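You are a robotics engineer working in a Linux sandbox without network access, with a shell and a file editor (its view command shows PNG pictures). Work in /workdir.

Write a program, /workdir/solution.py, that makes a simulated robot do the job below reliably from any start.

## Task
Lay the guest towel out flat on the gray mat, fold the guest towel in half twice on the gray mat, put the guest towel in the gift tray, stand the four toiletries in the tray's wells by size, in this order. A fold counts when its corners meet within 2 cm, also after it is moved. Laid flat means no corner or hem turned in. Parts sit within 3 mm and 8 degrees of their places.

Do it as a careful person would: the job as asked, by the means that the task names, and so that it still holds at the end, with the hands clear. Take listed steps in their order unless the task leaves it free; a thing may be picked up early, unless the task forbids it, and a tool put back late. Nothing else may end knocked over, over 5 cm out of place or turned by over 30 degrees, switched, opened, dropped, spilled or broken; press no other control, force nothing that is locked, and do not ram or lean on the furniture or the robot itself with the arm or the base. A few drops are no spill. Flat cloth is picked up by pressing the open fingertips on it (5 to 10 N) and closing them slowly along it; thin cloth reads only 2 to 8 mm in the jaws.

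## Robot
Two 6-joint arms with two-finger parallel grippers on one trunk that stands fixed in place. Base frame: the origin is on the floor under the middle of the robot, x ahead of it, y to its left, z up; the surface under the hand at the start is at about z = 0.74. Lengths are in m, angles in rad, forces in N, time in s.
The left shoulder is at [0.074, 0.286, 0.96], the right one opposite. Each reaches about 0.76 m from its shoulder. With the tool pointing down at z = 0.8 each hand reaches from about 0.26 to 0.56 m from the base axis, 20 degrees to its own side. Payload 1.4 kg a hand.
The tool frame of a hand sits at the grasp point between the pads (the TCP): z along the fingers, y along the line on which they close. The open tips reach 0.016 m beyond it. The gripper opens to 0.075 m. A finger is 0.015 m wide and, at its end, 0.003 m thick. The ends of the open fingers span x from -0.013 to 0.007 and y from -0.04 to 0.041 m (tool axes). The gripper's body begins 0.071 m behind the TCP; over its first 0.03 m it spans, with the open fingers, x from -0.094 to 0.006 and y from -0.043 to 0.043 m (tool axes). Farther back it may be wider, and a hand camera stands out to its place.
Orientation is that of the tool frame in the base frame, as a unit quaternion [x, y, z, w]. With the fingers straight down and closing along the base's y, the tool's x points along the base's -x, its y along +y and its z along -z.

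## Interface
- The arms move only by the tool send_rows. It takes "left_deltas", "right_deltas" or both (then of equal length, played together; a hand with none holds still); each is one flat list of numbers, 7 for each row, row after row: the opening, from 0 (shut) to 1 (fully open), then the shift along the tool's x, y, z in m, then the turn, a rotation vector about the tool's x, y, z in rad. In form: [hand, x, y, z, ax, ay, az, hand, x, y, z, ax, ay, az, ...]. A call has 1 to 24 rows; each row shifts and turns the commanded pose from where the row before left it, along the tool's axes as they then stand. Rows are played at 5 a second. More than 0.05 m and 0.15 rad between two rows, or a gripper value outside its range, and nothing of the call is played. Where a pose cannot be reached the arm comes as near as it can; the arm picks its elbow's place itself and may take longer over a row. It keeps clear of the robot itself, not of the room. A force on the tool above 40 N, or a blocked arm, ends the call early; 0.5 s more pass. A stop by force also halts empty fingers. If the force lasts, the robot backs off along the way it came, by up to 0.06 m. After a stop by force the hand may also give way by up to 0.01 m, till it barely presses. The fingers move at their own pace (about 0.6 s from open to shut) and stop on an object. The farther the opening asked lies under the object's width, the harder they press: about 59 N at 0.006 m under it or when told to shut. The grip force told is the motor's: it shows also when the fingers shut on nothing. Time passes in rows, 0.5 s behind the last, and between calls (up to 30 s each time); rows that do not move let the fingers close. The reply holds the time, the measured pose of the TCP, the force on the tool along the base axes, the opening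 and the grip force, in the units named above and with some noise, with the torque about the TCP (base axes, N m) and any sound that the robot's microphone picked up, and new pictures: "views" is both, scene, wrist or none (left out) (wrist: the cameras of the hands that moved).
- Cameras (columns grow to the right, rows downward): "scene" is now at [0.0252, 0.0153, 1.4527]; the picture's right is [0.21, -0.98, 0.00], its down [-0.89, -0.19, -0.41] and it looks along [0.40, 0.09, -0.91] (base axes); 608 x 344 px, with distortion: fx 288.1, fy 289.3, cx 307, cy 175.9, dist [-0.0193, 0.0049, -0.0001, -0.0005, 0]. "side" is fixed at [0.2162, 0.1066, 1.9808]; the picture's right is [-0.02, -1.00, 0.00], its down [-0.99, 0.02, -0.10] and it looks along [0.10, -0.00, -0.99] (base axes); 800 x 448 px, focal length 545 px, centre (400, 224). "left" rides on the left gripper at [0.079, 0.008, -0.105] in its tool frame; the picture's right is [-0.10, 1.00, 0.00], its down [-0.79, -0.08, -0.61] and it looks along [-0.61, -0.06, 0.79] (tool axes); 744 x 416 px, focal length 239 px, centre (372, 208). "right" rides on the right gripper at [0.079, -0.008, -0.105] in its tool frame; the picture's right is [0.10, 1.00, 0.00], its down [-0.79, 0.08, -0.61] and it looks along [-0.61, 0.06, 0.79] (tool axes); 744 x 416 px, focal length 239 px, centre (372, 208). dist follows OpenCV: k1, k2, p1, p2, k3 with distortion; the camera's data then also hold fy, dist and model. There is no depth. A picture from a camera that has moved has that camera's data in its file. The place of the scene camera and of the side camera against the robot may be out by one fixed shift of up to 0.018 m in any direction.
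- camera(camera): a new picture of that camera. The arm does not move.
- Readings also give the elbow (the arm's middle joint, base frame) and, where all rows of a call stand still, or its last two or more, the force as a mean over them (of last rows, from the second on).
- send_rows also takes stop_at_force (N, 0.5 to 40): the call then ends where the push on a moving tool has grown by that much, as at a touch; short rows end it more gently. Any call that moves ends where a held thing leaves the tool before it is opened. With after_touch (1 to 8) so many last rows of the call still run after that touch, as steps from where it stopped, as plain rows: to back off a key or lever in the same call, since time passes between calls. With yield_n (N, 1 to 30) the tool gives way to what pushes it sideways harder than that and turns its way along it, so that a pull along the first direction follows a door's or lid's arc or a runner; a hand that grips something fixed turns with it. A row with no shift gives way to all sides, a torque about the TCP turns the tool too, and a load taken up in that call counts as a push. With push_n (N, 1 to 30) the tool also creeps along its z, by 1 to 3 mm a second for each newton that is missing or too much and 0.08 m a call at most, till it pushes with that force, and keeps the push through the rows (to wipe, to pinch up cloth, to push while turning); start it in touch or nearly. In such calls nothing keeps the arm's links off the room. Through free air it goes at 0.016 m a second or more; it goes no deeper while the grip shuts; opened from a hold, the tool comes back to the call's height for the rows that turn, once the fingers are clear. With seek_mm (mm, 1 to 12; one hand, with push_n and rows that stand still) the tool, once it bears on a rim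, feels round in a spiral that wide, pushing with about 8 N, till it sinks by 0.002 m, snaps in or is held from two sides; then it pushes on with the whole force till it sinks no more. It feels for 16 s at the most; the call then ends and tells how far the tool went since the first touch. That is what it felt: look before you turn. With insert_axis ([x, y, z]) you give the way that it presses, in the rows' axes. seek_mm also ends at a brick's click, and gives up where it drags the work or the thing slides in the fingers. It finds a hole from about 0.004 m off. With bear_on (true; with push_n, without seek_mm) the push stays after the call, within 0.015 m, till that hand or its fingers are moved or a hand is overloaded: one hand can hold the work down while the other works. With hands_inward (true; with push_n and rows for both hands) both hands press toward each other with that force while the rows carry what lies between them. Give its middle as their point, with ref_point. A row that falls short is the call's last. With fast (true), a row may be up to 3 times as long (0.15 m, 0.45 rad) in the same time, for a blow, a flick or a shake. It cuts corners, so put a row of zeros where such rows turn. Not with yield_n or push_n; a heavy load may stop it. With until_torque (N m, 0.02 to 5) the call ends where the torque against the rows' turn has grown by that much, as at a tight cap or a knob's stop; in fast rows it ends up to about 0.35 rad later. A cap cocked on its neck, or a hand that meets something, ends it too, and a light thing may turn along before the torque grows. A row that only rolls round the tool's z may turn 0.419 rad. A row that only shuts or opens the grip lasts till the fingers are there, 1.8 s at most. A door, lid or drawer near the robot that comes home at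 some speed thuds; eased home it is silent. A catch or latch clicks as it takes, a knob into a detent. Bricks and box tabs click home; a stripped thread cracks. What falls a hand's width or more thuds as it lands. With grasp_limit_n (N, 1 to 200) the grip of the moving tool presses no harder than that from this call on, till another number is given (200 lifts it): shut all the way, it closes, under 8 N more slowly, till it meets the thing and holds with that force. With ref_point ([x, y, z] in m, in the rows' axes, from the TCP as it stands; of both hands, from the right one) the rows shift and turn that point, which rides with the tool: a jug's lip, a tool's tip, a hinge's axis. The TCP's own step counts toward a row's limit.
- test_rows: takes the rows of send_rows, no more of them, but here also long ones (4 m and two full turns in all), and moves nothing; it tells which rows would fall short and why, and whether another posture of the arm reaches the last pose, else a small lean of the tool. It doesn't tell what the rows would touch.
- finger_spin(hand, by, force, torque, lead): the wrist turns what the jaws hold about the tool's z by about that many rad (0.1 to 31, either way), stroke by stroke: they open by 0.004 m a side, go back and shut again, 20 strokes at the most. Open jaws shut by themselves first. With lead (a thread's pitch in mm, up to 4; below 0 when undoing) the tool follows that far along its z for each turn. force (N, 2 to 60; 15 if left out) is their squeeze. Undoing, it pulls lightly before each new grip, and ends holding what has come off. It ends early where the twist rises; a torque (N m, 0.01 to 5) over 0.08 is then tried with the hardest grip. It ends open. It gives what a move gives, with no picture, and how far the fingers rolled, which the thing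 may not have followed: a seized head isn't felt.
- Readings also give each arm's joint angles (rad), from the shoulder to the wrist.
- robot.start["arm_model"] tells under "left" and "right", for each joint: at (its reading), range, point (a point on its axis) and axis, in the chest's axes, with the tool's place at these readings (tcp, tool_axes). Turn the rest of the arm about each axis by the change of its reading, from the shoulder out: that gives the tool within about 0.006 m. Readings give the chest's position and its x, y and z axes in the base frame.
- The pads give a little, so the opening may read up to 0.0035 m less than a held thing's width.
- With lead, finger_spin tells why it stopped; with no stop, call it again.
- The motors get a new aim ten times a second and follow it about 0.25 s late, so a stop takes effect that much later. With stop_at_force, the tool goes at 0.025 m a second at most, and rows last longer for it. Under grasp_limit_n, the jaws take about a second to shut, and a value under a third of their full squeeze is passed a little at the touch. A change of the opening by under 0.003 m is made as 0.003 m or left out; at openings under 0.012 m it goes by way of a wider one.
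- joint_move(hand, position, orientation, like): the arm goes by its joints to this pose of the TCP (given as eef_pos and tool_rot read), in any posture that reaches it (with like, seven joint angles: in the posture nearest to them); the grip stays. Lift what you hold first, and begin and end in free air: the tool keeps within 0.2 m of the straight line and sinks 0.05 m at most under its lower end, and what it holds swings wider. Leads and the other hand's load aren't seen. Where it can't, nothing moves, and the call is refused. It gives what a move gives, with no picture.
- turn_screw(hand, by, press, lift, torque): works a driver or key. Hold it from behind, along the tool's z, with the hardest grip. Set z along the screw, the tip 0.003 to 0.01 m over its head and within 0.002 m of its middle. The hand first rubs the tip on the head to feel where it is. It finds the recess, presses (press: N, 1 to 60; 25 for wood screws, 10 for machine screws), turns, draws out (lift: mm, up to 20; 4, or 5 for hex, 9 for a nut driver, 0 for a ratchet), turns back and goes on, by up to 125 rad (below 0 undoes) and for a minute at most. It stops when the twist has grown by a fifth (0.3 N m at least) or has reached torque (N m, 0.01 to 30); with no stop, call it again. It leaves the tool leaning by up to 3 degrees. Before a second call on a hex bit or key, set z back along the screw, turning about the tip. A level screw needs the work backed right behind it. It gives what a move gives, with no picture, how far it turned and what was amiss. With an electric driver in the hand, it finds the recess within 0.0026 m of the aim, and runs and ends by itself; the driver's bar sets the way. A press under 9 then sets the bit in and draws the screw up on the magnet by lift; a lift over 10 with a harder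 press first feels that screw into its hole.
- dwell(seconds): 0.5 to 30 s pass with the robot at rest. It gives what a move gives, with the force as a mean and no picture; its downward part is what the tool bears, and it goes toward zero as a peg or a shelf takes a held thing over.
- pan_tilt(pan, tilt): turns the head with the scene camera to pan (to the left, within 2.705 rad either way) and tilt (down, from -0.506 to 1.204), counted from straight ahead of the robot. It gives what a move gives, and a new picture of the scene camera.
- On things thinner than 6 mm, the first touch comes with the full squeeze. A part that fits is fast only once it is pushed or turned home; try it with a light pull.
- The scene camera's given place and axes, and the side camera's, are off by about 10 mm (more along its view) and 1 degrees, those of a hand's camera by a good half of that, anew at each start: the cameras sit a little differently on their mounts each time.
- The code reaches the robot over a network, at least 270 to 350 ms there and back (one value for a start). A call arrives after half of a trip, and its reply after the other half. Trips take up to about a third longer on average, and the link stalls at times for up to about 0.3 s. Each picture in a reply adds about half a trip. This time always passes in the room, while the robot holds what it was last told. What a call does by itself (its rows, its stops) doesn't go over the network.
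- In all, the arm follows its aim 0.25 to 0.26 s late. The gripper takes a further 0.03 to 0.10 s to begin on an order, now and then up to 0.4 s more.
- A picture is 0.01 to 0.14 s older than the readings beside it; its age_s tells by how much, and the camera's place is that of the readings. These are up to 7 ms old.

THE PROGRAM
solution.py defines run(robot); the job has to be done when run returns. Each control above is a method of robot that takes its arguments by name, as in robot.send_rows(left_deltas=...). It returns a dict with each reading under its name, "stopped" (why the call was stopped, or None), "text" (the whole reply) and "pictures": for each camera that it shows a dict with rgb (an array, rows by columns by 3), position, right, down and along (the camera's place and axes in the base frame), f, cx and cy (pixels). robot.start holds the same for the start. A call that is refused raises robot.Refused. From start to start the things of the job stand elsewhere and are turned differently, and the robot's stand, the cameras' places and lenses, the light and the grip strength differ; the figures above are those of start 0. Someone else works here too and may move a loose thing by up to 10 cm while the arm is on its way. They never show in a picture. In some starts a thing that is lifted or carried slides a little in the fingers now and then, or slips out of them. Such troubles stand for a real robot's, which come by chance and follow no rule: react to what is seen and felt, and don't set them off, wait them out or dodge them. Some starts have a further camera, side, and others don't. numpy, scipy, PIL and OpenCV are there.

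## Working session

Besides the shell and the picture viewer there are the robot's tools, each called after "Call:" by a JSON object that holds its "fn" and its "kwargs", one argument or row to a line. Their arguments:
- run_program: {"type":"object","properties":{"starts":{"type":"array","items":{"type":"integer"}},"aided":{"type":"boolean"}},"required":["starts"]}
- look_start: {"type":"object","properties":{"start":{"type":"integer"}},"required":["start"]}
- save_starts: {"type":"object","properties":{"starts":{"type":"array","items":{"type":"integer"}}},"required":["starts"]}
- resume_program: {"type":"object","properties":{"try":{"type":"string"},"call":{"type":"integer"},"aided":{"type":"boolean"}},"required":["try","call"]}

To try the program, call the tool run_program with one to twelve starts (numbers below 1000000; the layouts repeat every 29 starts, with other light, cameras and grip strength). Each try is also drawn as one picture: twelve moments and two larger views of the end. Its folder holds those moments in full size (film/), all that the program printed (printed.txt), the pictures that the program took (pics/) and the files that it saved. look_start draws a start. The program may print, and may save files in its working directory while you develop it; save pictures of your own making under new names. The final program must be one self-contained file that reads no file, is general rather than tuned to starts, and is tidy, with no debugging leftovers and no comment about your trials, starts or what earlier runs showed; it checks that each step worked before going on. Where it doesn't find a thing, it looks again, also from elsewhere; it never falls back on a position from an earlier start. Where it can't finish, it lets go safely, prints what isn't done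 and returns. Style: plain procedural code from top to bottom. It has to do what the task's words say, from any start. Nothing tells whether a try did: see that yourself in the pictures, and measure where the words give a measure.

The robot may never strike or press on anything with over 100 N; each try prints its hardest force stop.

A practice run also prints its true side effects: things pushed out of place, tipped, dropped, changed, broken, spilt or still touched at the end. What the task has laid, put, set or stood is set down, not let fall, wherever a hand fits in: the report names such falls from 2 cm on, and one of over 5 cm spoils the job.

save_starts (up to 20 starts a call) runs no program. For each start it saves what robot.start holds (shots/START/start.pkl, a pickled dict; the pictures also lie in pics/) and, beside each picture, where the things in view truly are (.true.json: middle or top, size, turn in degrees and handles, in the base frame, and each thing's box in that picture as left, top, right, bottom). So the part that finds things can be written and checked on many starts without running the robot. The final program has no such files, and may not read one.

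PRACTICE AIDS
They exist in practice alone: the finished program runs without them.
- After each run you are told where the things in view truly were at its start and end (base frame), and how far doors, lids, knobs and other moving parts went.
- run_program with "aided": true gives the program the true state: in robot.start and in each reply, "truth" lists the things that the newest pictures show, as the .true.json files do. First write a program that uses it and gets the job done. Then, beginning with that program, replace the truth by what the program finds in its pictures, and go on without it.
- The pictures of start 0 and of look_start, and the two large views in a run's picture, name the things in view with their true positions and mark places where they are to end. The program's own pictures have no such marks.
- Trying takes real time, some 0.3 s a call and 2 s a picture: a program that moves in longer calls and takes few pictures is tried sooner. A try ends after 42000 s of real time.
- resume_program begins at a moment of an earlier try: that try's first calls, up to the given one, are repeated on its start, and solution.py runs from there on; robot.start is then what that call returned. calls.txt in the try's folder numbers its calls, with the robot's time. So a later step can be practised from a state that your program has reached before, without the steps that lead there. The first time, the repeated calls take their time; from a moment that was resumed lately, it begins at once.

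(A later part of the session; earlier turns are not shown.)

```bash
cd /workdir && cat tools/build.sh && cat src/a_base.py src/b_move.py src/dev.py src/x7.py src/x8.py
```

```text
#!/bin/bash
cd /workdir; cat $(for n in "$@"; do echo src/$n.py; done) > solution.py; python -m py_compile solution.py && wc -l solution.py
import re

import numpy as np
import cv2
from scipy import ndimage
from scipy.spatial import cKDTree
from scipy.spatial.transform import Rotation

HANDS = ("left", "right")
SIDE = {"left": 1.0, "right": -1.0}
UP = np.array([0.0, 0.0, 1.0])
JAW = 0.075
TIP = 0.016
TABLE = 0.74

state = {}


def unit(v):
    v = np.asarray(v, float)
    return v / np.maximum(np.linalg.norm(v, axis=-1, keepdims=True), 1e-12)


def length(v):
    return np.linalg.norm(v, axis=-1)


def turn(vector):
    return cv2.Rodrigues(np.asarray(vector, float))[0]


def turn_vector(matrix):
    return Rotation.from_matrix(matrix).as_rotvec()


def wrap(angle, period=2 * np.pi):
    return (angle + period / 2) % period - period / 2


def heading(v):
    return float(np.arctan2(v[1], v[0]))


def ray(angle):
    return np.stack([np.cos(angle), np.sin(angle)], -1)


def left_of(v):
    return np.asarray(v)[..., 1::-1] * [-1, 1]


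def at(xy, z):
    xy = np.asarray(xy, float)[..., :2]
    return np.concatenate([xy, np.zeros_like(xy[..., :1]) + np.asarray(z)[..., None]], -1)


# ---------------------------------------------------------------- the arms

LOW = np.array([-2.58, -1.535, 0.035, -1.535, 0.035, -2.059])
HIGH = np.array([3.02, 2.059, 3.054, 1.535, 3.106, 2.059])
UPPER_ARM, FOREARM, CROOK = 0.264, np.hypot(0.245, 0.06), np.arctan2(0.06, 0.245)
WRIST = np.array([-0.044, 0.0, -0.1664])


def arm_base(hand):
    return np.array([0.06, 0.3 * SIDE[hand]])


def bearing(hand, p):
    return heading(np.asarray(p)[:2] - arm_base(hand))


def tool_axes(yaw, tilt=0.0, toward=0.0):
    """Fingers down, turned by yaw, then leaned so that they point toward a heading."""
    lean = turn(np.array([np.sin(toward), -np.cos(toward), 0.0]) * tilt)
    return lean @ turn(UP * yaw) @ np.diag([-1.0, 1.0, -1.0])


def joint_angles(hand, p, R):
    """Joint angles for tool poses (any leading shape), and the arm's spare length."""
    wrist = p + R @ WRIST
    d = wrist[..., :2] - arm_base(hand)
    azimuth = np.arctan2(d[..., 1], d[..., 0])
    out = at(ray(azimuth), 0.0)
    across = at(left_of(out), 0.0)
    z = R[..., 2]
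    pitch = np.arctan2((z * out).sum(-1), z[..., 2]) % (2 * np.pi)
    hinge = out * np.cos(pitch)[..., None] - UP * np.sin(pitch)[..., None]
    swing = np.arcsin(np.clip((z * across).sum(-1), -1, 1))
    roll = np.arctan2(-(hinge * R[..., 1]).sum(-1), (hinge * R[..., 0]).sum(-1))
    r = length(d) - 0.02 - 0.074 * np.sin(pitch)
    h = wrist[..., 2] - 0.96 - 0.074 * np.cos(pitch)
    span = np.hypot(r, h)
    bend = np.arccos(np.clip((span ** 2 - UPPER_ARM ** 2 - FOREARM ** 2) / (2 * UPPER_ARM * FOREARM), -1, 1))
    shoulder = np.arctan2(r, h) - np.arctan2(FOREARM * np.sin(bend), UPPER_ARM + FOREARM * np.cos(bend))
    elbow = bend + CROOK
    s = SIDE[hand]
    q = np.stack([-s * azimuth, shoulder, elbow, pitch - shoulder - elbow, np.pi / 2 + s * swing, -s * roll], -1)
    return q, UPPER_ARM + FOREARM - span


def reach_margin(hand, p, R):
    """How far inside its limits the arm is at these poses, in rad; below zero is out of reach."""
    q, spare = joint_angles(hand, p, R)
    return np.minimum(np.minimum(q - LOW, HIGH - q).min(-1), spare * 10)


def joint_lines(hand, p, R):
    """Each joint's axis, a point on it, and the lever at which the hand's weight bends it."""
    q = joint_angles(hand, p, R)[0]
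    out = at(ray(-SIDE[hand] * q[0]), 0.0)
    across = at(left_of(out), 0.0)
    pitches = np.array([np.pi / 2, q[1], q[1] + q[2] - CROOK, q[1:4].sum(), q[1:4].sum() + np.pi / 2])
    links = np.outer(np.sin(pitches), out) + np.outer(np.cos(pitches), UP)
    points = at(arm_base(hand), 0.96) + np.cumsum(links * [[0.02], [UPPER_ARM], [FOREARM], [0.074], [0]], 0)
    points = np.vstack([at(arm_base(hand), 0.96), points])
    levers = (points[5] + 0.05 * R[:, 2] - points) @ out * [0, 1, 1, 1, 0, 0]
    return [UP, across, across, across, links[4], R[:, 2]], points, levers


def true_pose(hand, p, R, error=None, lines=None):
    """Where the tool really is at a reading; error holds six joint offsets, a sag and a shift."""
    error = state["error"][hand] if error is None else error
    axes, points, levers = lines or joint_lines(hand, p, R)
    for k in range(5, -1, -1):
        bent = turn(axes[k] * (error[k] + error[6] * levers[k]))
        p, R = points[k] + bent @ (p - points[k]), bent @ R
    return p + error[7:10], R


def reading_for(hand, p, R):
    """The reading at which the tool really is at this pose."""
    read_p, read_R = p, R
    for _ in range(4):
        got_p, got_R = true_pose(hand, read_p, read_R)
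        read_p, read_R = read_p + p - got_p, turn(turn_vector(R @ got_R.T)) @ read_R
    return read_p, read_R


# ---------------------------------------------------------------- moving

def reading(hand, reply=None):
    reply = reply or state["reply"]
    return np.array(reply[hand + "_eef_pos"]), Rotation.from_quat(reply[hand + "_tool_rot"]).as_matrix()


def measured(hand):
    return true_pose(hand, *reading(hand))


def fingertip(hand):
    p, R = measured(hand)
    return p + R[:, 2] * TIP


def grip_width(hand):
    return state["reply"][hand + "_grip_width"]


def begin(robot):
    state.clear()
    state.update(robot=robot, reply=robot.start, head=np.zeros(6), cast={}, solids={}, things={})
    state["error"] = {h: np.zeros(13) for h in HANDS}
    state["mount"] = {h: np.zeros(3) for h in HANDS}
    state["sent"] = {h: reading(h) for h in HANDS}
    state["aim"] = {h: reading(h) for h in HANDS}
    state["jaw"] = {h: min(grip_width(h), JAW) for h in HANDS}


def step(p=None, R=None, jaw=None, rows=1):
    """One leg of a path; what is left out stays as it was."""
    return p, R, jaw, rows


def move(paths, speed=0.045, views=None, **options):
    """Play paths of equally many legs, one for each hand that moves; speed is in m a row.

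    Returns whether they were played to their end."""
    fast = speed > 0.045
    spin = 0.33 if fast else 0.125
    poses = {h: [(*state["aim"][h], state["jaw"][h])] for h in paths}
    for legs in zip(*paths.values()):
        ends, count = {}, 1
        for hand, (p, R, jaw, rows) in zip(paths, legs):
            p0, R0, jaw0 = poses[hand][-1]
            shift = np.zeros(3) if p is None else np.asarray(p, float) - p0
            twist = np.zeros(3) if R is None else turn_vector(R0.T @ R)
            ends[hand] = shift, twist, 0.0 if jaw is None else jaw - jaw0
            count = max(count, rows, int(np.ceil(max(length(shift) / speed, length(twist) / spin) - 1e-6)))
        for hand, (shift, twist, widen) in ends.items():
            p0, R0, jaw0 = poses[hand][-1]
            poses[hand] += [(p0 + shift * t, R0 @ turn(twist * t), jaw0 + widen * t)
                            for t in np.arange(1, count + 1) / count]
    total, first, misses = len(next(iter(poses.values()))) - 1, 0, 0
    while first < total:
        last = min(first + 24, total)
        call, sent = dict(options), {}
        for hand, track in poses.items():
            rows, sent[hand] = [], [state["sent"][hand]]
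            for before, (p, R, jaw) in zip(track[first:last], track[first + 1:last + 1]):
                p0, R0 = sent[hand][-1]
                still = length(p - before[0]) < 1e-9 and np.abs(R - before[1]).max() < 1e-9
                p1, R1 = (p0, R0) if still else reading_for(hand, p, R)
                shift, twist = R0.T @ (p1 - p0), turn_vector(R0.T @ R1) * (not still)
                scale = 1 / max(1, length(shift) / (0.149 if fast else 0.0495), length(twist) / (0.44 if fast else 0.148))
                rows += [np.clip(jaw / JAW, 0, 1), *shift * scale, *twist * scale]
                sent[hand].append((p0 + R0 @ shift * scale, R0 @ turn(twist * scale)))
            call[hand + "_deltas"] = [float(v) for v in rows]
        if fast:
            call["fast"] = True
        if views and last == total:
            call["views"] = views
        reply = state["reply"] = state["robot"].send_rows(**call)
        short = {h: int(row) for h, row in re.findall(r"(left|right) hand out of reach.*?row (\d+)", reply["text"])}
        played = min(short.values(), default=last - first)
        for hand, track in poses.items():
            state["sent"][hand] = sent[hand][played]
            state["aim"][hand], state["jaw"][hand] = track[first + played][:2], track[first + played][2]
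            p, R = reading(hand)
            astray = length(p - sent[hand][played][0]) > (0.05 if state["jaw"][hand] == 0 else 0.03)
            if reply["stopped"] or hand in short or "push_n" in options or astray:
                row = np.argmin([length(q - p) + 0.1 * length(turn_vector(R.T @ Q)) - 1e-6 * k
                                 for k, (q, Q) in enumerate(sent[hand])])
                state["sent"][hand] = p, R if hand in short or reply["stopped"] else sent[hand][row][1]
                state["aim"][hand] = true_pose(hand, *state["sent"][hand])
                if reply["stopped"]:
                    state["jaw"][hand] = track[first + max(row, 1)][2]
        first, misses = first + max(played, 1), misses + bool(short)
        if reply["stopped"] or misses > 8:
            return False
    return all(length(state["aim"][h][0] - track[-1][0]) < 0.015 for h, track in poses.items()) or not short


def correct(goals, views=None, gain=1.0):
    """Aim the soft arms past their goals (position and axes) by what they miss.

    Each joint comes to rest from the same side every time, so that its friction repeats."""
    paths = {}
    for hand, (p, R) in goals.items():
        (now_p, now_R), (aim_p, aim_R) = measured(hand), state["aim"][hand]
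        shift, twist = p - now_p, turn_vector(R @ now_R.T)
        aim_p = aim_p + shift * min(gain, 0.04 / max(length(shift), 1e-9))
        aim_R = turn(twist * min(0.8 * gain, 0.15 / max(length(twist), 1e-9))) @ aim_R
        back = true_pose(hand, aim_p, aim_R, np.array([1, -1, -1, 1, -1, 1, 0, 0, 0, 0]) * 0.012)
        paths[hand] = [step(*back, rows=2), step(), step(aim_p, aim_R, rows=2), step(rows=3)]
    return move(paths, views=views)


def settle(goals, within=0.002, tries=2):
    for _ in range(tries):
        off = {h: (p, R) for h, (p, R) in goals.items()
               if length(p - measured(h)[0]) > within or length(turn_vector(R @ measured(h)[1].T)) > 0.025}
        if not off or not correct(off):
            break

# ---- DEV
import os, pickle, time as _time
np.set_printoptions(precision=4,suppress=True,linewidth=200)
def startno(): return int(os.getcwd().split('start')[-1].split('_')[0])
def log(*a):
    with open('log.txt','a') as f: print(f"[{state['reply']['time_s']:.0f}]" if state else '',*a,file=f)
class Spy:
    def __init__(s,robot):
        os.makedirs('pics',exist_ok=True); s.r=robot; s.start=robot.start; s.Refused=robot.Refused; s.seen=set(os.listdir('pics')); s.n=0; s.t0=_time.time(); s.truth=robot.start.get('truth'); s.known={}; s.note(s.truth)
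        s.rec('start',{},robot.start,sorted(f for f in s.seen if f.endswith('png')))
    def note(s,t):
        for th in (t if isinstance(t,list) else t['things']) if t else []:
            if 'centre' in th: s.known[th['name']]=th
    def rec(s,name,kw,r,files):
        d={k:v for k,v in r.items() if k!='pictures'}
        d['pictures']={c:{k:v for k,v in p.items() if k!='rgb'} for c,p in (r.get('pictures') or {}).items()}
        with open('trace.pkl','ab') as f: pickle.dump(dict(n=s.n,call=name,kw=kw,reply=d,files=files,real=_time.time()-s.t0,aim=dict(state.get('aim',{})),mount=dict(state.get('mount',{})),st={k:state.get(k) for k in ('error','head','cast','mat','mount','tray','solids','things')}),f)
    def __getattr__(s,name):
        fn=getattr(s.r,name)
        def call(**kw):
            r=fn(**kw); s.n+=1
            now=set(os.listdir('pics')); files=sorted(f for f in now-s.seen if f.endswith('png')); s.seen=now
            s.rec(name,kw,r,files)
            if r.get('truth'): s.truth=r['truth']; s.note(s.truth)
            hs=[h for h in HANDS if h+'_deltas' in kw]
            with open('log.txt','a') as f:
                print(f"  #{s.n} t={r.get('time_s')} real={_time.time()-s.t0:.0f} {name}",{k:(len(v)//7 if 'deltas' in k else v) for k,v in kw.items()},
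                  *[f"{h[0]} {r[h+'_eef_pos']} F{r[h+'_ft_force']} w{r[h+'_grip_width']} g{r[h+'_finger_force']}" for h in hs if h+'_eef_pos' in r],(r.get('stopped') or '')[:90],['NOTE '+l[:170] for l in r['text'].split('\n') if 'out of reach' in l or 'leant' in l or 'sound' in l or 'thud' in l] or '',files,file=f)
            return r
        return call
def true_thing(name): return state['robot'].known.get(name)
def tw(tag=''):
    T=true_thing('guest towel')
    if T is None: log(tag,'no towel'); return state.get('T')
    c=np.array(T['own_corners']); state['T']=c
    log(tag,'TOWEL',c.tolist(),'open',T['lies_open'],'top',T['top_z'],'edges',np.round(np.linalg.norm(c-np.roll(c,-1,0),axis=1),3),'diag',np.round(np.linalg.norm(c[:2]-c[2:],axis=1),3))
    return c
def truth_solids():
    t,b=true_thing('gift tray'),true_thing('black prep board')
    if t: state['tray']=np.array([*t['centre'][:2],np.radians(t['yaw'])]); state['solids'].update(tray_solids(state['tray']))
    state['solids']['board']=(np.array([*b['centre'][:2],np.radians(b['yaw']+90)]) if b else state['mat']+[-0.01,-0.28,0],BOARD_HALF,0,BOARD_TOP)
    for k in ['hand cream pot','bath salts tube','rose oil vial','balm stick']:
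        t=true_thing(k)
        if t: state['solids'][k]=(np.array([*t['centre'][:2],0]),np.zeros(2),max(t['size'][:2])/2,t['foot_top_z'][1])
def next_job():
    import json,fcntl
    with open('/workdir/tmp/queue.json','r+') as f:
        fcntl.flock(f,fcntl.LOCK_EX); q=json.load(f); job=q.pop(0); f.seek(0); f.truncate(); json.dump(q,f)
    return job
def restore(run):
    t=state['reply']['time_s']; tr=[]
    with open(f'/workdir/runs/{run}/trace.pkl','rb') as f:
        while True:
            try: tr.append(pickle.load(f))
            except EOFError: break
    k=min(range(len(tr)-1),key=lambda k:abs((tr[k]['reply'].get('time_s') or -9)-t))
    state.update({a:b for a,b in tr[k+1]['st'].items() if b is not None}); state['aim']=tr[k+1]['aim']
    state['sent']={h:reading_for(h,*state['aim'][h]) for h in HANDS}
    state['jaw']={h:(0.0 if grip_width(h)<0.015 else min(grip_width(h),JAW)) for h in HANDS}
    for e in tr[:k+1]: state['robot'].note(e['reply'].get('truth'))
    log('restored',run,tr[k]['n'],t,tr[k]['reply']['time_s'])
def play(legs,**k):
    return move({h:[l[h] for l in legs] for h in legs[0]},**k)
NAMES={'pot':'hand cream pot','tube':'bath salts tube','vial':'rose oil vial','balm':'balm stick'}
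def off_truth(name,foot,axes):
    t=true_thing(NAMES[name])
    return 'no truth' if t is None else f"off {np.round((foot+axes[:,2]*TOILETRIES[name][4]/2-t['centre'])*1000,1)} tilt {np.degrees(np.arccos(min(axes[2,2],1))):.0f}/{t['tilt']}"
def truth_in_well(name):
    t,y=true_thing(NAMES[name]),true_thing('gift tray')
    if t is None or y is None: return 'no truth'
    return f"TRUE {np.round((t['centre'][:2]-from_frame([WELL_LINE,WELLS[name][0]],np.array([*y['centre'][:2],np.radians(y['yaw'])])))*1000,1)} z {t['foot_top_z'][0]} tilt {t['tilt']}"

DEV_VIEWS,DEV_SCENE,DEV_BOTH='wrist','scene','both'
def run(robot):
    global V
    n=startno(); robot=Spy(robot); begin(robot); v=n//29%12
    middle=v%3>0
    V=dict(wide=0.045,depth1=(0.043,0.05)[v%2],glide=0.0 if middle else 0.012,from2=(0.05,0.06,0.045)[v%3],from3=0.05,depth2=0.052,high2=0.06,cant=0.6,short2=0.0,
           carry=[('clamp','nip'),('nip','clamp'),('crease','clamp'),('nip','crease')][v%4]); log(V)
    ok=survey(); log('survey',ok,state.get('mat'),state.get('caltray'),true_thing('gift tray'))
    truth_solids()
    state['place']=work_place(); log('place',state['place'])
    flat=False; spreads=0; swings=0
    for attempt in range(7):
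        park(HANDS); rim,shown=towel_outline(); tw(f'look{attempt}')
        uneven=unevenness(rim,shown,np.array([SHORT,LONG])); log('uneven',uneven); opened=true_thing('guest towel')['lies_open']
        if uneven.max()<1 or (opened>0.985 and spreads>1): flat=True; break
        if state['reply']['time_s']>190: break
        grips=long_hem(rim,shown,1.2 if attempt==1 else 0.5) if attempt and spreads<3 else None
        if grips:
            if not(all(take(h,g,rim) for h,g in grips.items()) and spread(grips)): log('MISS'); let_go()
            spreads+=1
        else:
            grip=free_corner(rim,shown); spreads=0; swings+=1
            if not(grip and take('left',grip,rim) and swing(grip,rim.mean(0),swings==1)): log('MISS'); let_go()
    if not flat: return
    log('FLAT'); state['fine']=True
    if not first_fold(rim): return log('MISS')
    park(HANDS); rim,shown=towel_outline(0.749); c=tw('fold1'); log('uneven',unevenness(rim,shown,np.array([SHORT/2,LONG])),corners_of(rim))
    if state['reply']['time_s']>270: return
    if not (middle_fold if middle else second_fold)(rim): return log('MISS')
    park(HANDS); rim,shown=towel_outline(0.757); c=tw('fold2'); log('uneven',unevenness(rim,shown,np.array([SHORT/2,LONG/2])),corners_of(rim))
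    for k,how in enumerate(V['carry']):
        last=k==1 or state['reply']['time_s']>235
        if state['reply']['time_s']>275 or np.ptp(c[:,:2],axis=0).max()>0.06 and 'fake' not in os.getcwd(): return
        if not move_to_tray(rim,how,last): return log('MISS')
        park(HANDS); rim,shown=towel_outline(0.757); c=tw('moved'); log('tray',in_frame(state['T'],state['tray']))
        if last: return

DEV_VIEWS,DEV_SCENE,DEV_BOTH='wrist','scene','both'
_siw=stand_in_well
def stand_in_well(name):
    if state['reply']['time_s']>330: raise TimeoutError
    return _siw(name)
def run(robot):
    n=startno(); robot=Spy(robot); begin(robot)
    ok=survey(); view=look('scene'); note_tray(state['caltray']); board=find_board(view,state['tray'])
    state['solids']['board']=(board,BOARD_HALF,0.0,BOARD_TOP); state['solids']['towel']=None; note_tray(state['tray'])
    log('survey',ok,state['tray'],true_thing('gift tray'))
    try: log('END',stand_toiletries(),[truth_in_well(k) for k in TOILETRIES])
    except TimeoutError: log('END timeout')
```

```bash
cd /workdir && cat src/d_survey.py src/e_tray.py && sed -n 1,110p src/c_see.py
```

```text
# ---------------------------------------------------------------- the table

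MAT, MAT_TOP = np.array([0.2, 0.45]), 0.7413
PARK = {"left": (np.array([0.09, 0.55, 0.98]), tool_axes(1.4)), "right": (np.array([0.26, -0.48, 0.98]), tool_axes(-0.4))}
TOUR = {"left": [(0.40, 0.30, 0.98, 0.0, 0.45), (0.33, 0.10, 0.94, -1.6, 0.0), (0.25, 0.50, 0.92, -0.6, 0.0),
                 (0.38, 0.46, 0.94, 1.8, 0.25)],
        "right": [(0.36, -0.33, 0.98, 0.0, 0.45), (0.33, -0.28, 0.94, 1.4, 0.0), (0.26, 0.04, 0.93, 0.2, 0.2),
                  (0.38, 0.10, 0.94, 2.2, 0.55)]}
ARM_SPREAD = np.array([0.012, 0.012, 0.012, 0.06, 0.05, 0.06, 0.03, 0.004, 0.007, 0.005, 0.01, 0.01, 0.01])
PLAY = np.array([0.005] * 3 + [0.001] * 3)
HEAD_SPREAD = np.array([0.015] * 3 + [0.015] * 3)


def plan_grid(cell, low=(0.0, -0.6), high=(0.9, 1.0)):
    return np.stack(np.meshgrid(np.arange(low[0], high[0], cell), np.arange(low[1], high[1], cell), indexing="ij"), -1)


def in_frame(points, pose):
    """Points in the frame of something that lies at pose (x, y, heading)."""
    d = np.asarray(points)[..., :2] - pose[:2]
    return np.stack([d @ ray(pose[2]), d @ left_of(ray(pose[2]))], -1)


def from_frame(points, pose):
    points = np.asarray(points, float)
    return pose[:2] + points[..., :1] * ray(pose[2]) + points[..., 1:2] * left_of(ray(pose[2]))


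def box_distance(local, half):
    d = np.abs(local) - half
    return length(np.maximum(d, 0)) + np.minimum(d.max(-1), 0)


def best_match(layers, grid, pattern, size, angles):
    """The pose at which a pattern (weights for each layer, by place in its own frame) fits best, and its score."""
    cell = grid[1, 0, 0] - grid[0, 0, 0]
    span = np.arange(-int(size / cell), int(size / cell) + 1) * cell
    local = np.stack(np.meshgrid(span, span, indexing="ij"), -1)
    best = -np.inf, None
    for angle in angles:
        weights = pattern(in_frame(local, np.array([0.0, 0.0, angle])))
        score = sum(cv2.filter2D(layer, -1, w.astype(np.float32), borderType=cv2.BORDER_CONSTANT)
                    for layer, w in zip(layers, weights))
        if score.max() > best[0]:
            best = score.max(), np.append(grid[np.unravel_index(score.argmax(), score.shape)], angle)
    return best[1], best[0]


def share(mask):
    return mask / max(mask.sum(), 1)


def find_mat(view):
    grid = plan_grid(0.008)
    wood = sample(ramp(view["yellow"], 0.15, 0.3), project(view, at(grid, TABLE)))

    def pattern(local):
        d = box_distance(local, MAT)
        return [share((d > 0) & (d < 0.024)) - 0.5 * share((d < 0) & (d > -0.024)) - 2 * share(d < 0)]
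    pose, score = best_match([wood], grid, pattern, 0.55, np.radians(np.arange(-20, 21, 2)))
    return pose if score > 0.25 else None


def rectangle_edges(pose, half, z, channel, inward, count=24):
    corners = at(from_frame(half * np.array([[1, 1], [-1, 1], [-1, -1], [1, -1]]), pose), z)
    return np.vstack([straight_edge(a, b, at(left_of(unit(b - a)), 0.0) * inward, channel, count=count)
                      for a, b in zip(corners, np.roll(corners, -1, 0))])


def calibrate(views, mat):
    """Fit the mat's place and the errors of both arms and of all cameras to the mat's edges."""
    slots = {"scene": np.arange(3, 9), "left": np.arange(9, 22), "right": np.arange(22, 35)}
    home = {h: reading(h, state["robot"].start) for h in HANDS}
    home_lines = {h: joint_lines(h, *home[h]) for h in HANDS}

    def error_of(name, x):
        error = x[slots[name]]
        if name in HANDS:
            error[7:10] += home[name][0] + error[7:10] - true_pose(name, *home[name], error, home_lines[name])[0]
        return error

    def sights(with_tray):
        found = []
        for k, view in enumerate(views):
            own = 38 + 6 * k + np.arange(6)
            used = np.concatenate([np.arange(3), slots[view["name"]], own, [35, 36, 37]])
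            bright = np.percentile(view["light"][view["yellow"] >= np.percentile(view["yellow"], 85)], 75)
            shaded = view["hidden"] | (view["light"] < bright - 0.6) | (view["maps"][TRAY] > 0.7)

            def posed(x, view=view, own=own):
                return nudged(placed(view, error_of(view["name"], x)), x[own] * (view["name"] in HANDS))
            found.append((lambda x, posed=posed, shaded=shaded: (
                {**posed(x), "hidden": shaded}, rectangle_edges(x[:3], MAT, MAT_TOP, WARM, 1, 50)), used))
            if with_tray:
                found.append((lambda x, posed=posed, eye=posed(x)["p"]: (posed(x), tray_edges(x[35:38], eye)[::2]), used))
        return found
    spread = np.concatenate([[0.03] * 3, HEAD_SPREAD, ARM_SPREAD, ARM_SPREAD, [0.03] * 3, *[PLAY] * len(views)])
    x = np.append(mat, np.zeros(len(spread) - 3))
    centre = x.copy()
    x, counts = fit_outlines(sights(False), x, spread, (40, 28, 18, 11, 7, 4))
    state["mat"] = x[:3]
    tray = find_tray(placed(views[0], error_of("scene", x)))
    if tray is not None:
        x[35:38] = centre[35:38] = tray
        x = fit_outlines(sights(True), x, spread, (5, 4, 3), centre)[0]
    state['slack']=x[38:].reshape(-1,6); state['caltray']=x[35:38]
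    names = np.array([view["name"] for view in views])
    if any(counts[names == name, 1].sum() < 0.3 * counts[names == name, 0].sum() for name in slots):
        return False
    state.update(mat=x[:3], head=error_of("scene", x), error={h: error_of(h, x) for h in HANDS})
    state["aim"] = {h: true_pose(h, *state["sent"][h]) for h in HANDS}
    state["counts"] = counts
    for name in slots:
        tints = []
        for view in (placed(view) for view in views if view["name"] == name):
            pixels = project(view, at(from_frame(plan_grid(0.02, -MAT + 0.03, MAT - 0.03), x[:3]), TABLE))
            free = (sample(view["hidden"], pixels, 1.0) == 0) & (sample(view["light"], pixels) > 4.3)
            tint = np.column_stack([sample(view["red"], pixels[free]), sample(view["yellow"], pixels[free])])
            tints.append(tint[length(tint) < 0.15] + view["cast"])
        if len(np.vstack(tints)) > 20:
            state["cast"][name] = tuple(np.median(np.vstack(tints), 0))
    return True


def survey():
    """Show the mat to all cameras, and learn from its edges how arms and cameras really stand."""
    state["robot"].pan_tilt(pan=0.3, tilt=1.1)
    replies = []
    for stops in zip(*TOUR.values()):
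        paths = {h: [step(stop[:3], tool_axes(stop[3], stop[4], bearing(h, stop)), JAW), step()]
                 for h, stop in zip(TOUR, stops)}
        if not move(paths, speed=0.1, views="wrist"):
            return False
        replies.append(state["reply"])
    move({h: [step(*PARK[h])] for h in HANDS}, speed=0.1)
    scene = look("scene")
    views = [scene]
    for hand in HANDS:
        lightest = np.max([reply["pictures"][hand]["rgb"] for reply in replies], 0)
        error = mount_error({**picture(hand, replies[0]), "rgb": lightest})
        if error is None:
            return False
        state["mount"][hand] = error
        views += [seen(hand, reply) for reply in replies]
    mat = find_mat(scene)
    return mat is not None and calibrate(views, mat)


# ---------------------------------------------------------------- the tray

TRAY_HALF = np.array([0.127, 0.12])
BOARD_HALF = np.array([0.165, 0.135])
WALL, BOARD_TOP, FLOOR, STRIP_TOP, RIM = 0.005, 0.75, 0.7565, 0.769, 0.774
STRIP, WELL_LINE, COMPARTMENT = 0.0507, 0.0862, np.array([-0.036, 0.0])
WELLS = {"pot": (0.0818, 0.026), "vial": (0.0199, 0.0153), "tube": (-0.0381, 0.0193), "balm": (-0.092, 0.0113)}


def tray_edges(pose, seen_from):
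    """The tray's outline; its frame's x runs from the towel's compartment to the wells."""
    local = in_frame(seen_from, pose)
    count = 24 if seen_from[2] > 1.2 else 48
    rows = []
    for n in np.array([[1.0, 0, 0], [-1, 0, 0], [0, 1, 0], [0, -1, 0]]):
        t = at(left_of(n), 0.0)
        out, half = np.abs(n[:2]) @ TRAY_HALF, np.abs(t[:2]) @ TRAY_HALF
        beyond = local @ n[:2] - out
        a, b = n * out - t * half, n * out + t * half
        z = BOARD_TOP + 0.001 if beyond > 0 else RIM
        rows.append(straight_edge(at(a, z), at(b, z), n, TRAY, beyond < 0.03 or count > 24, count))
        rows.append(straight_edge(at(a, RIM), at(b, RIM), n, LIGHT, beyond > 0.012, count))
        a, b = n * (out - WALL) - t * (half - WALL), n * (out - WALL) + t * (half - WALL)
        a[0], b[0] = min(a[0], STRIP), min(b[0], STRIP)
        shown, top = local @ n[:2] < a @ n - 0.03, STRIP_TOP if n[0] > 0 else RIM
        rows.append(straight_edge(at(a, top), at(b, top), -n, LIGHT, shown))
        rows.append(straight_edge(at(a, FLOOR), at(b, FLOOR), n, LIGHT, shown))
    for along, radius in WELLS.values():
        centre = np.array([WELL_LINE, along])
        n = at(ray(heading(centre - local) + np.linspace(-1.1, 1.1, 14)), 0.0)
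        slant = length(centre - local) / (seen_from[2] - RIM)
        rows.append(edge(at(centre, STRIP_TOP) + n * radius, at(left_of(n), 0.0), -n, LIGHT, slant > 0.2))
        rows.append(edge(at(centre, FLOOR) + n * radius, at(left_of(n), 0.0), n, LIGHT, 0.2 < slant < 80 * radius)[3:-3])
    rows = np.vstack(rows)
    rows[:, :9] = (rows[:, :9].reshape(-1, 3) @ turn(UP * pose[2]).T).reshape(-1, 9)
    rows[:, :2] += pose[:2]
    return rows


def tray_solids(pose):
    """The tray as boxes that the hands keep clear of."""
    (u, v), wall = TRAY_HALF, WALL / 2
    boxes = [((0, 0), (u, v), FLOOR), (((u + STRIP) / 2, 0), ((u - STRIP) / 2, v), STRIP_TOP)]
    for sign in (1, -1):
        boxes += [((sign * (u - wall), 0), (wall, v), RIM), ((0, sign * (v - wall)), (u, wall), RIM)]
    return {f"tray {k}": (np.append(from_frame(middle, pose), pose[2]), np.array(half), 0.0, top)
            for k, (middle, half, top) in enumerate(boxes)}


def fit_tray(view, pose, windows=(4, 3, 2), spread=(0.02, 0.02, 0.1)):
    pose, counts = fit_outlines([(lambda x: (view, tray_edges(x, view["p"])), range(3))], pose, spread, windows)
    return pose, counts[0]


def find_tray(view):
    grid = plan_grid(0.006, (0.1, -0.5), (0.85, 0.8))
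    brown = sample(view["maps"][TRAY], project(view, at(grid, RIM - 0.005)))
    brown *= box_distance(in_frame(grid, state["mat"]), MAT) < 0.12

    def pattern(local):
        d = box_distance(local, TRAY_HALF)
        return [0.5 * share(d < 0) + 0.5 * share((d < 0) & (d > -0.02)) - share((d > 0) & (d < 0.02))]
    rough, score = best_match([brown], grid, pattern, 0.2, np.radians(np.arange(0, 90, 3)))
    if score < 0.4:
        return None
    fits = [fit_tray(view, rough + [0, 0, k * np.pi / 2], (6, 4, 3, 2)) for k in range(4)]
    pose, counts = max(fits, key=lambda fit: fit[1][1] / max(fit[1][0], 1))
    state['tray_scores']=[round(f[1][1]/f[1][0],2) for f in fits]
    return pose if counts[1] > 0.3 * counts[0] else None


def find_board(view, tray):
    """The dark board that tray and toiletries stand on; the robot's plate may hide its near side."""
    grid = plan_grid(0.005, (0.0, -0.5), (0.85, 0.8))
    light = sample(view["light"], project(view, at(grid, BOARD_TOP)))
    off_mat = box_distance(in_frame(grid, state["mat"]), MAT)
    dark = ramp(np.percentile(light[off_mat < 0], 75) - light, 0.3, 0.55) - 0.5
    dark *= (box_distance(in_frame(grid, tray), TRAY_HALF) > 0.012) & (off_mat < 0.02) & (grid[..., 0] > 0.2)

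    def pattern(local):
        d = box_distance(local, BOARD_HALF)
        return [share((d < 0) & (d > -0.03)) + share(d < 0) - share((d > 0) & (d < 0.015))]
    pose, score = best_match([dark.astype(np.float32)], grid, pattern, 0.24, state["mat"][2] + np.radians(np.arange(-15, 16, 3)))
    clear = {**view, "hidden": view["maps"][TRAY] > 0.5}
    sight = (lambda x: (clear, rectangle_edges(x, BOARD_HALF, BOARD_TOP, LIGHT, 1, 40)), range(3))
    return fit_outlines([sight], pose, (0.02, 0.02, 0.05), (6, 4, 3))[0] if score > 0.1 else None

# ---------------------------------------------------------------- cameras

LIGHT, WARM, TRAY = range(3)
FINGER = np.array([[0.007, 0, 0.016], [-0.007, 0, 0.016], [0.007, 0.003, 0.016], [-0.007, 0.003, 0.016],
                   [0.003, 0.009, -0.007], [0.014, 0, -0.066], [0.01, 0.024, -0.066],
                   [-0.06, 0, -0.058], [-0.05, 0.024, -0.066]])
NEAR_TIP = np.array([0.007, 0.0, 0.015])


def picture(name, reply=None):
    """A picture with its camera's data, as the robot tells them."""
    reply = reply or state["reply"]
    shown = reply["pictures"][name]
    view = dict(name=name, rgb=shown["rgb"], dist=shown.get("dist"),
                f=np.array([shown["f"], shown.get("fy", shown["f"])]), c=np.array([shown["cx"], shown["cy"]]) - 0.5)
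    p, R = np.array(shown["position"], float), np.column_stack([shown["right"], shown["down"], shown["along"]])
    if name in HANDS:
        tool_p, tool_R = view["reading"] = reading(name, reply)
        view.update(lines=joint_lines(name, tool_p, tool_R), jaw=reply[name + "_grip_width"])
        p, R = tool_R.T @ (p - tool_p), tool_R.T @ R
    view["told"] = p, R
    return placed(view)


def placed(view, error=None):
    """The picture with its camera put where it really is."""
    name, (p, R) = view["name"], view["told"]
    if name not in HANDS:
        error = state["head"] if error is None else error
        return {**view, "p": p + error[3:], "R": turn(error[:3]) @ R}
    error = state["error"][name] if error is None else error
    tool_p, tool_R = true_pose(name, *view["reading"], error, view["lines"])
    askew = turn(error[10:])
    p = NEAR_TIP + askew @ (p + state["mount"][name] - NEAR_TIP)
    return {**view, "p": tool_p + tool_R @ p, "R": tool_R @ askew @ R, "tool": (tool_p, tool_R)}


def nudged(view, change):
    """The picture with its camera, and its hand, turned about the camera and shifted."""
    askew = turn(change[:3])
    moved = {**view, "p": view["p"] + change[3:], "R": askew @ view["R"]}
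    if "tool" in view:
        moved["tool"] = moved["p"] + askew @ (view["tool"][0] - view["p"]), askew @ view["tool"][1]
    return moved


def look(name):
    """A new picture, with its colours worked out."""
    state["reply"] = {**state["reply"], **state["robot"].camera(camera=name)}
    return seen(name)


def seen(name, reply=None):
    return with_colours(picture(name, reply))


def distort(view, xy):
    if view["dist"] is None:
        return xy
    k1, k2, p1, p2, k3 = view["dist"]
    x, y = xy[..., 0], xy[..., 1]
    r = np.minimum(x * x + y * y, 4.0)
    gain = 1 + r * (k1 + r * (k2 + r * k3))
    return np.stack([x * gain + 2 * p1 * x * y + p2 * (r + 2 * x * x),
                     y * gain + 2 * p2 * x * y + p1 * (r + 2 * y * y)], -1)


def project(view, points):
    local = (np.asarray(points) - view["p"]) @ view["R"]
    return distort(view, local[..., :2] / np.maximum(local[..., 2:], 1e-3)) * view["f"] + view["c"]


def rays(view, pixels):
    shown = (np.asarray(pixels, float) - view["c"]) / view["f"]
    xy = shown
    for _ in range(4):
        xy = xy + shown - distort(view, xy)
    return np.concatenate([xy, np.ones_like(xy[..., :1])], -1) @ view["R"].T


def on_level(view, pixels, z):
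    d = rays(view, pixels)
    return view["p"] + d * (z - view["p"][2]) / np.minimum(d[..., 2:], -1e-3)


def sample(image, pixels, outside=0.0):
    """The image's values at these pixels (any leading shape)."""
    return ndimage.map_coordinates(image, [pixels[..., 1], pixels[..., 0]], output=np.float32, order=1, cval=outside)


def covered(view, points):
    """The pixels that the hull of these points covers."""
    mask = np.zeros(view["rgb"].shape[:2], np.uint8)
    pixels = np.round(np.clip(project(view, points), -5000, 5000)).astype(np.int32)
    cv2.fillConvexPoly(mask, cv2.convexHull(pixels.reshape(-1, 2)), 1)
    return mask > 0


def grown(mask, pixels):
    disc = cv2.getStructuringElement(cv2.MORPH_ELLIPSE, (2 * abs(pixels) + 1,) * 2)
    return (cv2.dilate if pixels > 0 else cv2.erode)(mask.astype(np.uint8), disc) > 0


def finger_points(jaw, side):
    return (FINGER + [0, jaw / 2, 0]) * [1, side, 1]


def ramp(value, low, high):
    return np.clip((value - low) / (high - low), 0, 1)
```

```bash
cd /workdir && cat src/k_wells.py
```

```text
# ---------------------------------------------------------------- standing the toiletries in their wells

SPINS = np.arange(24) * np.pi / 12
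GRIP_FORCE = 40.0
NUDGES = np.array([[0, 0], [1, 0], [-1, 0], [0, 1], [0, -1]]) * 0.002


def note_tray(pose):
    state["tray"] = pose
    state["solids"].update(tray_solids(pose))
    if "towel" in state["solids"]:
        state["solids"]["towel"] = np.append(from_frame(COMPARTMENT, pose), pose[2]), np.array([0.06, 0.09]), 0.0, 0.785


def well(name, tray=None):
    return at(from_frame([WELL_LINE, WELLS[name][0]], state["tray"] if tray is None else tray), FLOOR)


def without_load(view):
    """The picture with the towel and the toiletries blanked out."""
    return without_things({**view, "hidden": view["hidden"] | grown(cloth(view) > 0.5, 2)}, state["things"])


def other_views():
    """Pictures of the table from the head and then from the hands, each taken only when it is asked for."""
    park(HANDS)
    yield look("scene")
    for pan in (-0.3, 0.8):
        view = seen("scene", state["robot"].pan_tilt(pan=pan, tilt=1.1))
        state["robot"].pan_tilt(pan=0.3, tilt=1.1)
        yield view
    for hand, x, y in (("right", 0.36, -0.28), ("right", 0.33, -0.05), ("left", 0.33, 0.1), ("left", 0.36, 0.45)):
        travel({hand: ([x, y, 0.97], (bearing(hand, [x, y]), 0.0, 0.3))}, JAW, "wrist")
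        view = seen(hand)
        park([hand])
        yield view


def shows(view, name, foot, axes):
    """Whether a picture has a toiletry's colour where it would be at this pose."""
    body, cap = thing_pixels(view, name, foot, axes)
    return own_colour(view, name)[grown(body | cap, 2)].sum() > 0.25 * (cap if name == "pot" else body).sum() > 1


def take_stock(stood):
    """Note anew where the tray and the toiletries are; returns those of the stood ones that are still in their wells."""
    known, tray = {}, None
    for view in other_views():
        if tray is None:
            tray = tray_near(without_load(view))
            if tray is not None and (length(tray - state["tray"]) > 0.03 or length(tray[:2] - state["tray"][:2]) > 0.008):
                note_tray(tray)
        for name in [name for name in ("pot", "tube", "balm", "vial") if name not in known]:
            pose = (well(name), np.eye(3)) if name in stood else state["things"].get(name)
            if pose is None or not shows(view, name, *pose):
                pose = find_thing(without_things(view, known), name, state["mat"][:2], 0.7)
            if pose is not None:
                known[name] = pose
                note_thing(name, *pose)
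        if tray is not None and len(known) == len(TOILETRIES):
            break
    state["things"] = known
    log("stock", tray, [(name, off_truth(name, *pose)) for name, pose in known.items()])
    return {name for name in stood if name in known and length(known[name][0][:2] - well(name)[:2]) < 0.02}


def tray_near(view):
    """The tray's pose in a picture: near where it was last seen, else anywhere; None if it doesn't show."""
    pose, counts = fit_tray(view, state["tray"], (6, 4, 3, 2))
    return pose if counts[1] > max(0.5 * counts[0], 40) else find_tray(view)


def grasp_pose(name, foot, axes, spin, lean):
    """The fingertips' middle and the hand's axes for a grasp across a toiletry's upper part."""
    R = axes @ grip_axes(np.stack(np.broadcast_arrays(spin, 0.0, lean), -1))
    return foot + axes[:, 2] * (TOILETRIES[name][4] - TOILETRIES[name][5] + 0.006) + R[..., 2] * 0.006, R


def best_spin(hand, name, foot, axes, lean, spare):
    """The turn about a toiletry's axis that leaves arm, hand and camera the most room, and a cost that is above 10 if none does."""
    tips, R = grasp_pose(name, foot, axes, SPINS, lean)
    places = tips - R[..., 2] * TIP
    points = hand_points(hand, min(2 * TOILETRIES[name][0] + spare, JAW))
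    margin = np.minimum(*(reach_margin(hand, places + UP * z, R) for z in (-0.005, 0.06)))
    room = clearance(places[:, None] + points @ R.transpose(0, 2, 1), [name]).min(1)
    low = foot + UP * 0.013 + unit(at(R[..., 0], 0.0)) * TOILETRIES[name][0]
    sight = low + np.linspace(0.1, 0.6, 8)[:, None, None] * (places + R @ [0.079, 0.0, -0.105] - low)
    cost = ramp(-margin, -0.4, 0) + 1.5 * ramp(-room, -0.012, 0) + 0.8 * ramp(-clearance(sight, [name]).min(0), -0.01, 0)
    cost += 0.1 * np.abs(joint_angles(hand, places, R)[0][:, 5]) + 10 * (margin < 0.08) + 10 * (room < -0.002)
    return SPINS[cost.argmin()], cost.min() + ramp(length(foot[:2] - arm_base(hand)), 0.4, 0.7)


def plan_move(name):
    """The hand and its lean that serve best to take a toiletry to its well, or to a bare place if it lies, and that place."""
    foot, axes = state["things"][name]
    lying = axes[2, 2] < 0.5
    plans = []
    for hand in HANDS:
        for lean in (-0.9, -0.8, 0.8, 0.9, 1.0, 1.1) if lying else np.arange(-8, 10) * 0.1:
            cost = best_spin(hand, name, foot, axes, lean, 0.018)[1] + abs(lean - 0.1) + 3 * (lying and lean < 0)
            plans += [(cost + best_spin(hand, name, goal, np.eye(3), lean, 0.012)[1] + 2 * length(goal - foot), hand, lean, goal)
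                      for goal in (free_spots(name) if lying else [well(name)])]
    plan = min(plans, key=lambda plan: plan[0])
    log("plan", name, plan)
    return plan[1:]


def free_spots(name):
    """Bare, level places near a toiletry, where it can be stood."""
    spots = plan_grid(0.02, (0.24, -0.25), (0.45, 0.45)).reshape(-1, 2)
    level = box_distance(in_frame(spots, state["mat"]), MAT) < -0.03
    for other, (pose, half, rounding, _) in state["solids"].items():
        beside = box_distance(in_frame(spots, pose), half) - rounding
        level &= np.abs(beside) > 0.03 if other == "board" else (beside > 0.045) | (other == name)
    nearest = np.argsort(length(spots[level] - state["things"][name][0][:2]))
    return [at(spot, ground(spot)) for spot in spots[level][nearest[:40:4]]]


def close_look(hand, name):
    """Find a toiletry anew in the hand's newest picture; returns whether it is there."""
    view = seen(hand)
    others = {"vial", "balm"} & set(state["things"]) - {name}
    found = find_thing(without_things(view, others), name, state["things"][name][0][:2], 0.13)
    guesses = [pose for pose in (found, state["things"][name]) if pose is not None and shows(view, name, *pose)]
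    if not guesses:
        return False
    foot, axes, agrees = max((fit_thing(view, name, *pose, np.array([0.005] * 3 + [0.12 if pose[1][2, 2] < 0.5 else 0.01] * 2))
                              for pose in guesses), key=lambda fit: fit[2])
    if agrees < 0.55:
        leaning = fit_thing(view, name, *guesses[0], np.array([0.007] * 3 + [0.22] * 2))
        foot, axes, agrees = leaning if leaning[2] > agrees + 0.2 else (foot, axes, agrees)
    if axes[2, 2] < 0.5 and name == "balm":
        ends = foot + np.array([np.linspace(0.004, 0.016, 9), np.linspace(0.049, 0.061, 9)])[..., None] * axes[:, 2]
        pinkness = np.median(sample(view["red"] - view["yellow"], project(view, ends)), 1)
        if pinkness[0] > pinkness[1]:
            foot, axes = foot + axes[:, 2] * TOILETRIES[name][4], axes * [-1, 1, -1]
        log("pink", pinkness, axes[:, 2])
    log("close", name, round(state["score"], 2), len(guesses), round(agrees, 2), off_truth(name, foot, axes))
    if agrees > 0.4:
        note_thing(name, foot, axes)
    return agrees > 0.4


def approach(name):
    """Bring an open hand over a toiletry by sight; returns the hand, where it is to go and the pose for the grasp, or None."""
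    plan = None
    for _ in range(6):
        before, height = state["things"][name], 0.012 if plan else 0.045
        hand, lean, goal = plan = plan or plan_move(name)
        tip, R = grasp_pose(name, *before, best_spin(hand, name, *before, lean, 0.018)[0], lean)
        park([other for other in HANDS if other != hand])
        there = travel({hand: (tip + UP * (TOILETRIES[name][5] + height), grip_angles(R))}, JAW, "wrist")
        if not there or not close_look(hand, name):
            return None
        foot, axes = state["things"][name]
        moved = length(foot - before[0]) + 0.03 * length(axes[:, 2] - before[1][:, 2])
        if moved > 0.03 or best_spin(hand, name, foot, axes, lean, 0.018)[1] > 10:
            plan = None
        elif height < 0.02 and moved < 0.014:
            return hand, goal, tip_step(*grasp_pose(name, foot, axes, heading(-(axes.T @ R)[:, 0]), lean))[:2]
    return None


def pick(hand, name, p, R):
    """Grasp a toiletry at a pose; returns its foot and axes in the tool frame, or None."""
    width, over = 2 * TOILETRIES[name][0], measured(hand)[0][2] - p[2]
    correct({hand: (p + UP * over, R)})
    if not move({hand: [step(jaw=min(width + 0.018, JAW)), step(state["aim"][hand][0] - UP * over, rows=5), step(rows=2)]}):
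        return None
    settle({hand: (p, R)}, 0.003, 1)
    move({hand: [step(jaw=0.0), step(rows=2)]}, grasp_limit_n=GRIP_FORCE, views="wrist")
    log("gripped", grip_width(hand), state["reply"][hand + "_finger_force"], measured(hand)[0] - p)
    (p, R), (foot, axes) = measured(hand), state["things"][name]
    pitch = np.arctan2(*(R.T @ axes)[::2, 2])
    return (R.T @ (foot - p) * [1, 0, 1], turn([0, pitch, 0]), 0.0) if abs(grip_width(hand) - width) < 0.007 else None


def in_hand(hand, name, held):
    """The held toiletry's foot and axes in the tool frame and their agreement with the hand's newest picture, or None."""
    view = seen(hand)
    p, R = view["tool"]
    fit = fit_thing(view, name, p + R @ held[0], R @ held[1], np.array([0.003, 0.001, 0.003, 0.01, 0.02]))
    if fit[2] < max(0.8 * held[2], 0.4):
        slid = max((fit_thing(view, name, p + R @ held[0] - UP * drop, R @ held[1], np.array([0.008, 0.001, 0.008, 0.02, 0.2]))
                    for drop in (0.0, 0.022)), key=lambda fit: fit[2])
        log("slid", fit[2], slid[2])
        fit = slid if slid[2] > fit[2] + 0.12 else fit
    foot, axes, agrees = fit
    log("held", name, R.T @ (foot - p), R.T @ axes[:, 2], round(agrees, 2), off_truth(name, foot, axes))
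    state["things"][name] = foot, axes
    return (R.T @ (foot - p), R.T @ axes, agrees) if agrees > 0.35 and grip_width(hand) > TOILETRIES[name][0] else None


def standing_pose(hand, held, foot):
    """The tool's pose, near its present one, that stands what it holds upright with its foot at a place."""
    R = measured(hand)[1]
    R = upright(R @ held[1][:, 2]).T @ R
    return foot - R @ held[0], R


def held_lean(held):
    return np.arctan2(-held[1][0, 2], -held[1][2, 2])


def bring(hand, name, held, goal):
    """Lift a held toiletry and carry it, with room under it to slide a little in the fingers, until it hangs over a place."""
    lean = held_lean(held)
    R = grip_axes([best_spin(hand, name, goal, np.eye(3), lean, 0.012)[0], 0.0, lean])
    tip = goal + UP * 0.055 + R @ (UP * TIP - held[0])
    ring = held[0] + at(ray(SPINS[::2]) * TOILETRIES[name][0], 0.0) @ held[1].T
    points = np.vstack([ring, ring - held[1][:, 2] * 0.036, hand_points(hand, 2 * TOILETRIES[name][0])])
    start, first, last = aimed_tip(hand) + UP * 0.03, aimed_angles(hand), unwound(hand, tip, grip_angles(R))
    count = 4 + int(max(length(tip - start) / 0.025, length(last - first) / 0.15))
    places, angles = sweep(hand, start, tip, count), np.linspace(first, last, count + 1)
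    lifts = np.arange(16) * 0.008
    needed = []
    for place, wish in zip(places, angles):
        p, R = air_step(hand, place, wish)[:2]
        around = p + points @ R.T + np.array([[0, 0, 0], [1, 1, 0], [1, -1, 0], [-1, 1, 0], [-1, -1, 0]])[:, None] * 0.004
        free = clearance(around + lifts[:, None, None, None] * UP, [name]).min((1, 2)) > 0.006
        needed.append(lifts[free.argmax() if free.any() else -1])
    places[:, 2] += ndimage.maximum_filter1d(needed, 5)
    log("bring", places[:, 2].max(), count)
    path = [tip_step(start, state["aim"][hand][1], rows=2)] + [air_step(hand, place, wish) for place, wish in zip(places, angles)]
    return move({hand: path + [air_step(hand, tip, last, rows=2), step(rows=3)]}, 0.04, "wrist")


def well_in_view(hand, name):
    """Where the hand's newest picture shows the bottom of a toiletry's well, or None."""
    view = without_load(seen(hand))

    def sight(x):
        return nudged(view, np.array([x[4], x[5], 0, 0, 0, -x[3]])), tray_edges(x[:3], view["p"])
    for guess in (lambda: state["tray"], lambda: find_tray(view)):
        pose = guess()
        if pose is not None:
            x, counts = fit_outlines([(sight, range(6))], np.append(pose, [0, 0, 0]), [0.015, 0.015, 0.05, 0.005, 0.012, 0.012], (16, 11, 8, 5, 3, 2))
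            log("tray", x - np.append(state["tray"], [0, 0, 0]), counts)
            if counts[0, 1] > max(0.6 * counts[0, 0], 30):
                note_tray(x[:3])
                fitted = sight(x)[0]
                return view["p"] + view["R"] @ fitted["R"].T @ (well(name) - fitted["p"])
    return None


def set_upright(hand, name, held, spot=None):
    """Carry the held toiletry to its well, or to a bare spot, line it up by sight and press it down; returns whether it is down."""
    misses, pushes = 0, 0
    if not bring(hand, name, held, well(name) if spot is None else spot):
        return False
    for _ in range(20):
        held = in_hand(hand, name, held)
        bottom = held and (well_in_view(hand, name) if spot is None else spot)
        if bottom is None or pushes == len(NUDGES):
            return False
        p, R = measured(hand)
        foot, tilt = p + R @ held[0], np.arccos(min((R @ held[1])[2, 2], 1))
        off = foot - bottom - at(from_frame(NUDGES[pushes], np.array([0, 0, heading(R[:, 0])])), STRIP_TOP - FLOOR + 0.006)
        slack = (0.001 if spot is None else 0.004) + 0.0004 * misses
        log("well", off, round(tilt, 2), truth_in_well(name))
        misses += 1
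        if length(off[:2]) > 0.025 or tilt > 0.25:
            bring(hand, name, held, bottom)
        elif length(off[:2]) > slack or abs(off[2]) > slack + 0.003 or tilt > 0.035 + 0.004 * misses:
            correct({hand: standing_pose(hand, held, foot - off)}, "wrist", 1.0 if misses < 4 else 0.6)
        else:
            move({hand: [step(rows=12)]}, push_n=6.0, insert_axis=(-state["aim"][hand][1][2]).tolist(), views=DEV_VIEWS)
            p, R = measured(hand)
            log("sunk", p + R @ held[0] - bottom, state["reply"][hand + "_ft_force"], truth_in_well(name))
            if spot is not None or (p + R @ held[0] - bottom)[2] < 0.005:
                return True
            p = state["aim"][hand][0]
            move({hand: [step(p + UP * 0.022, rows=2), step(p + UP * 0.012, rows=2), step(rows=3)]}, views="wrist")
            misses, pushes = 0, pushes + 1
    return False


def release(hand, name):
    """Open the hand a little, and draw it up."""
    p, jaw = state["aim"][hand][0], min(2 * TOILETRIES[name][0] + 0.014, JAW)
    path = [step(jaw=jaw, rows=3), step(rows=2), step(p + UP * 0.02, rows=2), step(p + UP * 0.06), step(jaw=JAW, rows=3)]
    move({hand: path}, grasp_limit_n=200, views="wrist")


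def in_well(hand, name):
    """Whether the hand's newest picture shows a toiletry upright and down in its well."""
    bottom = well_in_view(hand, name)
    if bottom is None:
        return False
    foot, _, agrees = fit_thing(seen(hand), name, bottom + UP * 0.003, np.eye(3), np.array([0.003, 0.003, 0.006, 0.01, 0.01]))
    log("in well", name, foot - bottom, agrees, truth_in_well(name))
    if agrees < 0.45 or length(foot[:2] - bottom[:2]) > 0.006 or foot[2] - bottom[2] > 0.008:
        return False
    note_thing(name, well(name), np.eye(3))
    return True


def stand_in_well(name):
    """One go at taking a toiletry to its well, or at standing it up if it lies; returns whether it is in its well."""
    plan = approach(name)
    if plan is None:
        return False
    hand, goal, grasp = plan
    if length(state["things"][name][0][:2] - well(name)[:2]) < 0.02 and in_well(hand, name):
        return True
    spot = goal if state["things"][name][1][2, 2] < 0.5 else None
    held = pick(hand, name, *grasp)
    held = held and in_hand(hand, name, held)
    down = held and set_upright(hand, name, held, spot)
    if not down and grip_width(hand) > TOILETRIES[name][0]:
        held = held and in_hand(hand, name, held)
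        if held:
            spot = min(free_spots(name), key=lambda spot: best_spin(hand, name, spot, np.eye(3), held_lean(held), 0.012)[1])
        if not held or not set_upright(hand, name, held, spot):
            move({hand: [step(rows=24)]}, push_n=3.0, insert_axis=(-state["aim"][hand][1][2]).tolist())
    release(hand, name)
    if down and spot is None and in_well(hand, name):
        return True
    close_look(hand, name)
    return False


def stand_toiletries():
    """Stand each toiletry in its well, the widest first; returns the names of those that aren't there in the end."""
    goes, stood = dict.fromkeys(TOILETRIES, 0), set()
    while True:
        stood = take_stock(stood)
        to_do = [name for name in TOILETRIES if name in state["things"] and name not in stood and goes[name] < 6]
        if not to_do:
            return [name for name in TOILETRIES if name not in stood]
        for name in to_do:
            goes[name] += 1
            if not stand_in_well(name):
                log("AGAIN", name)
                break
            log("DONE", name)
            stood.add(name)
```

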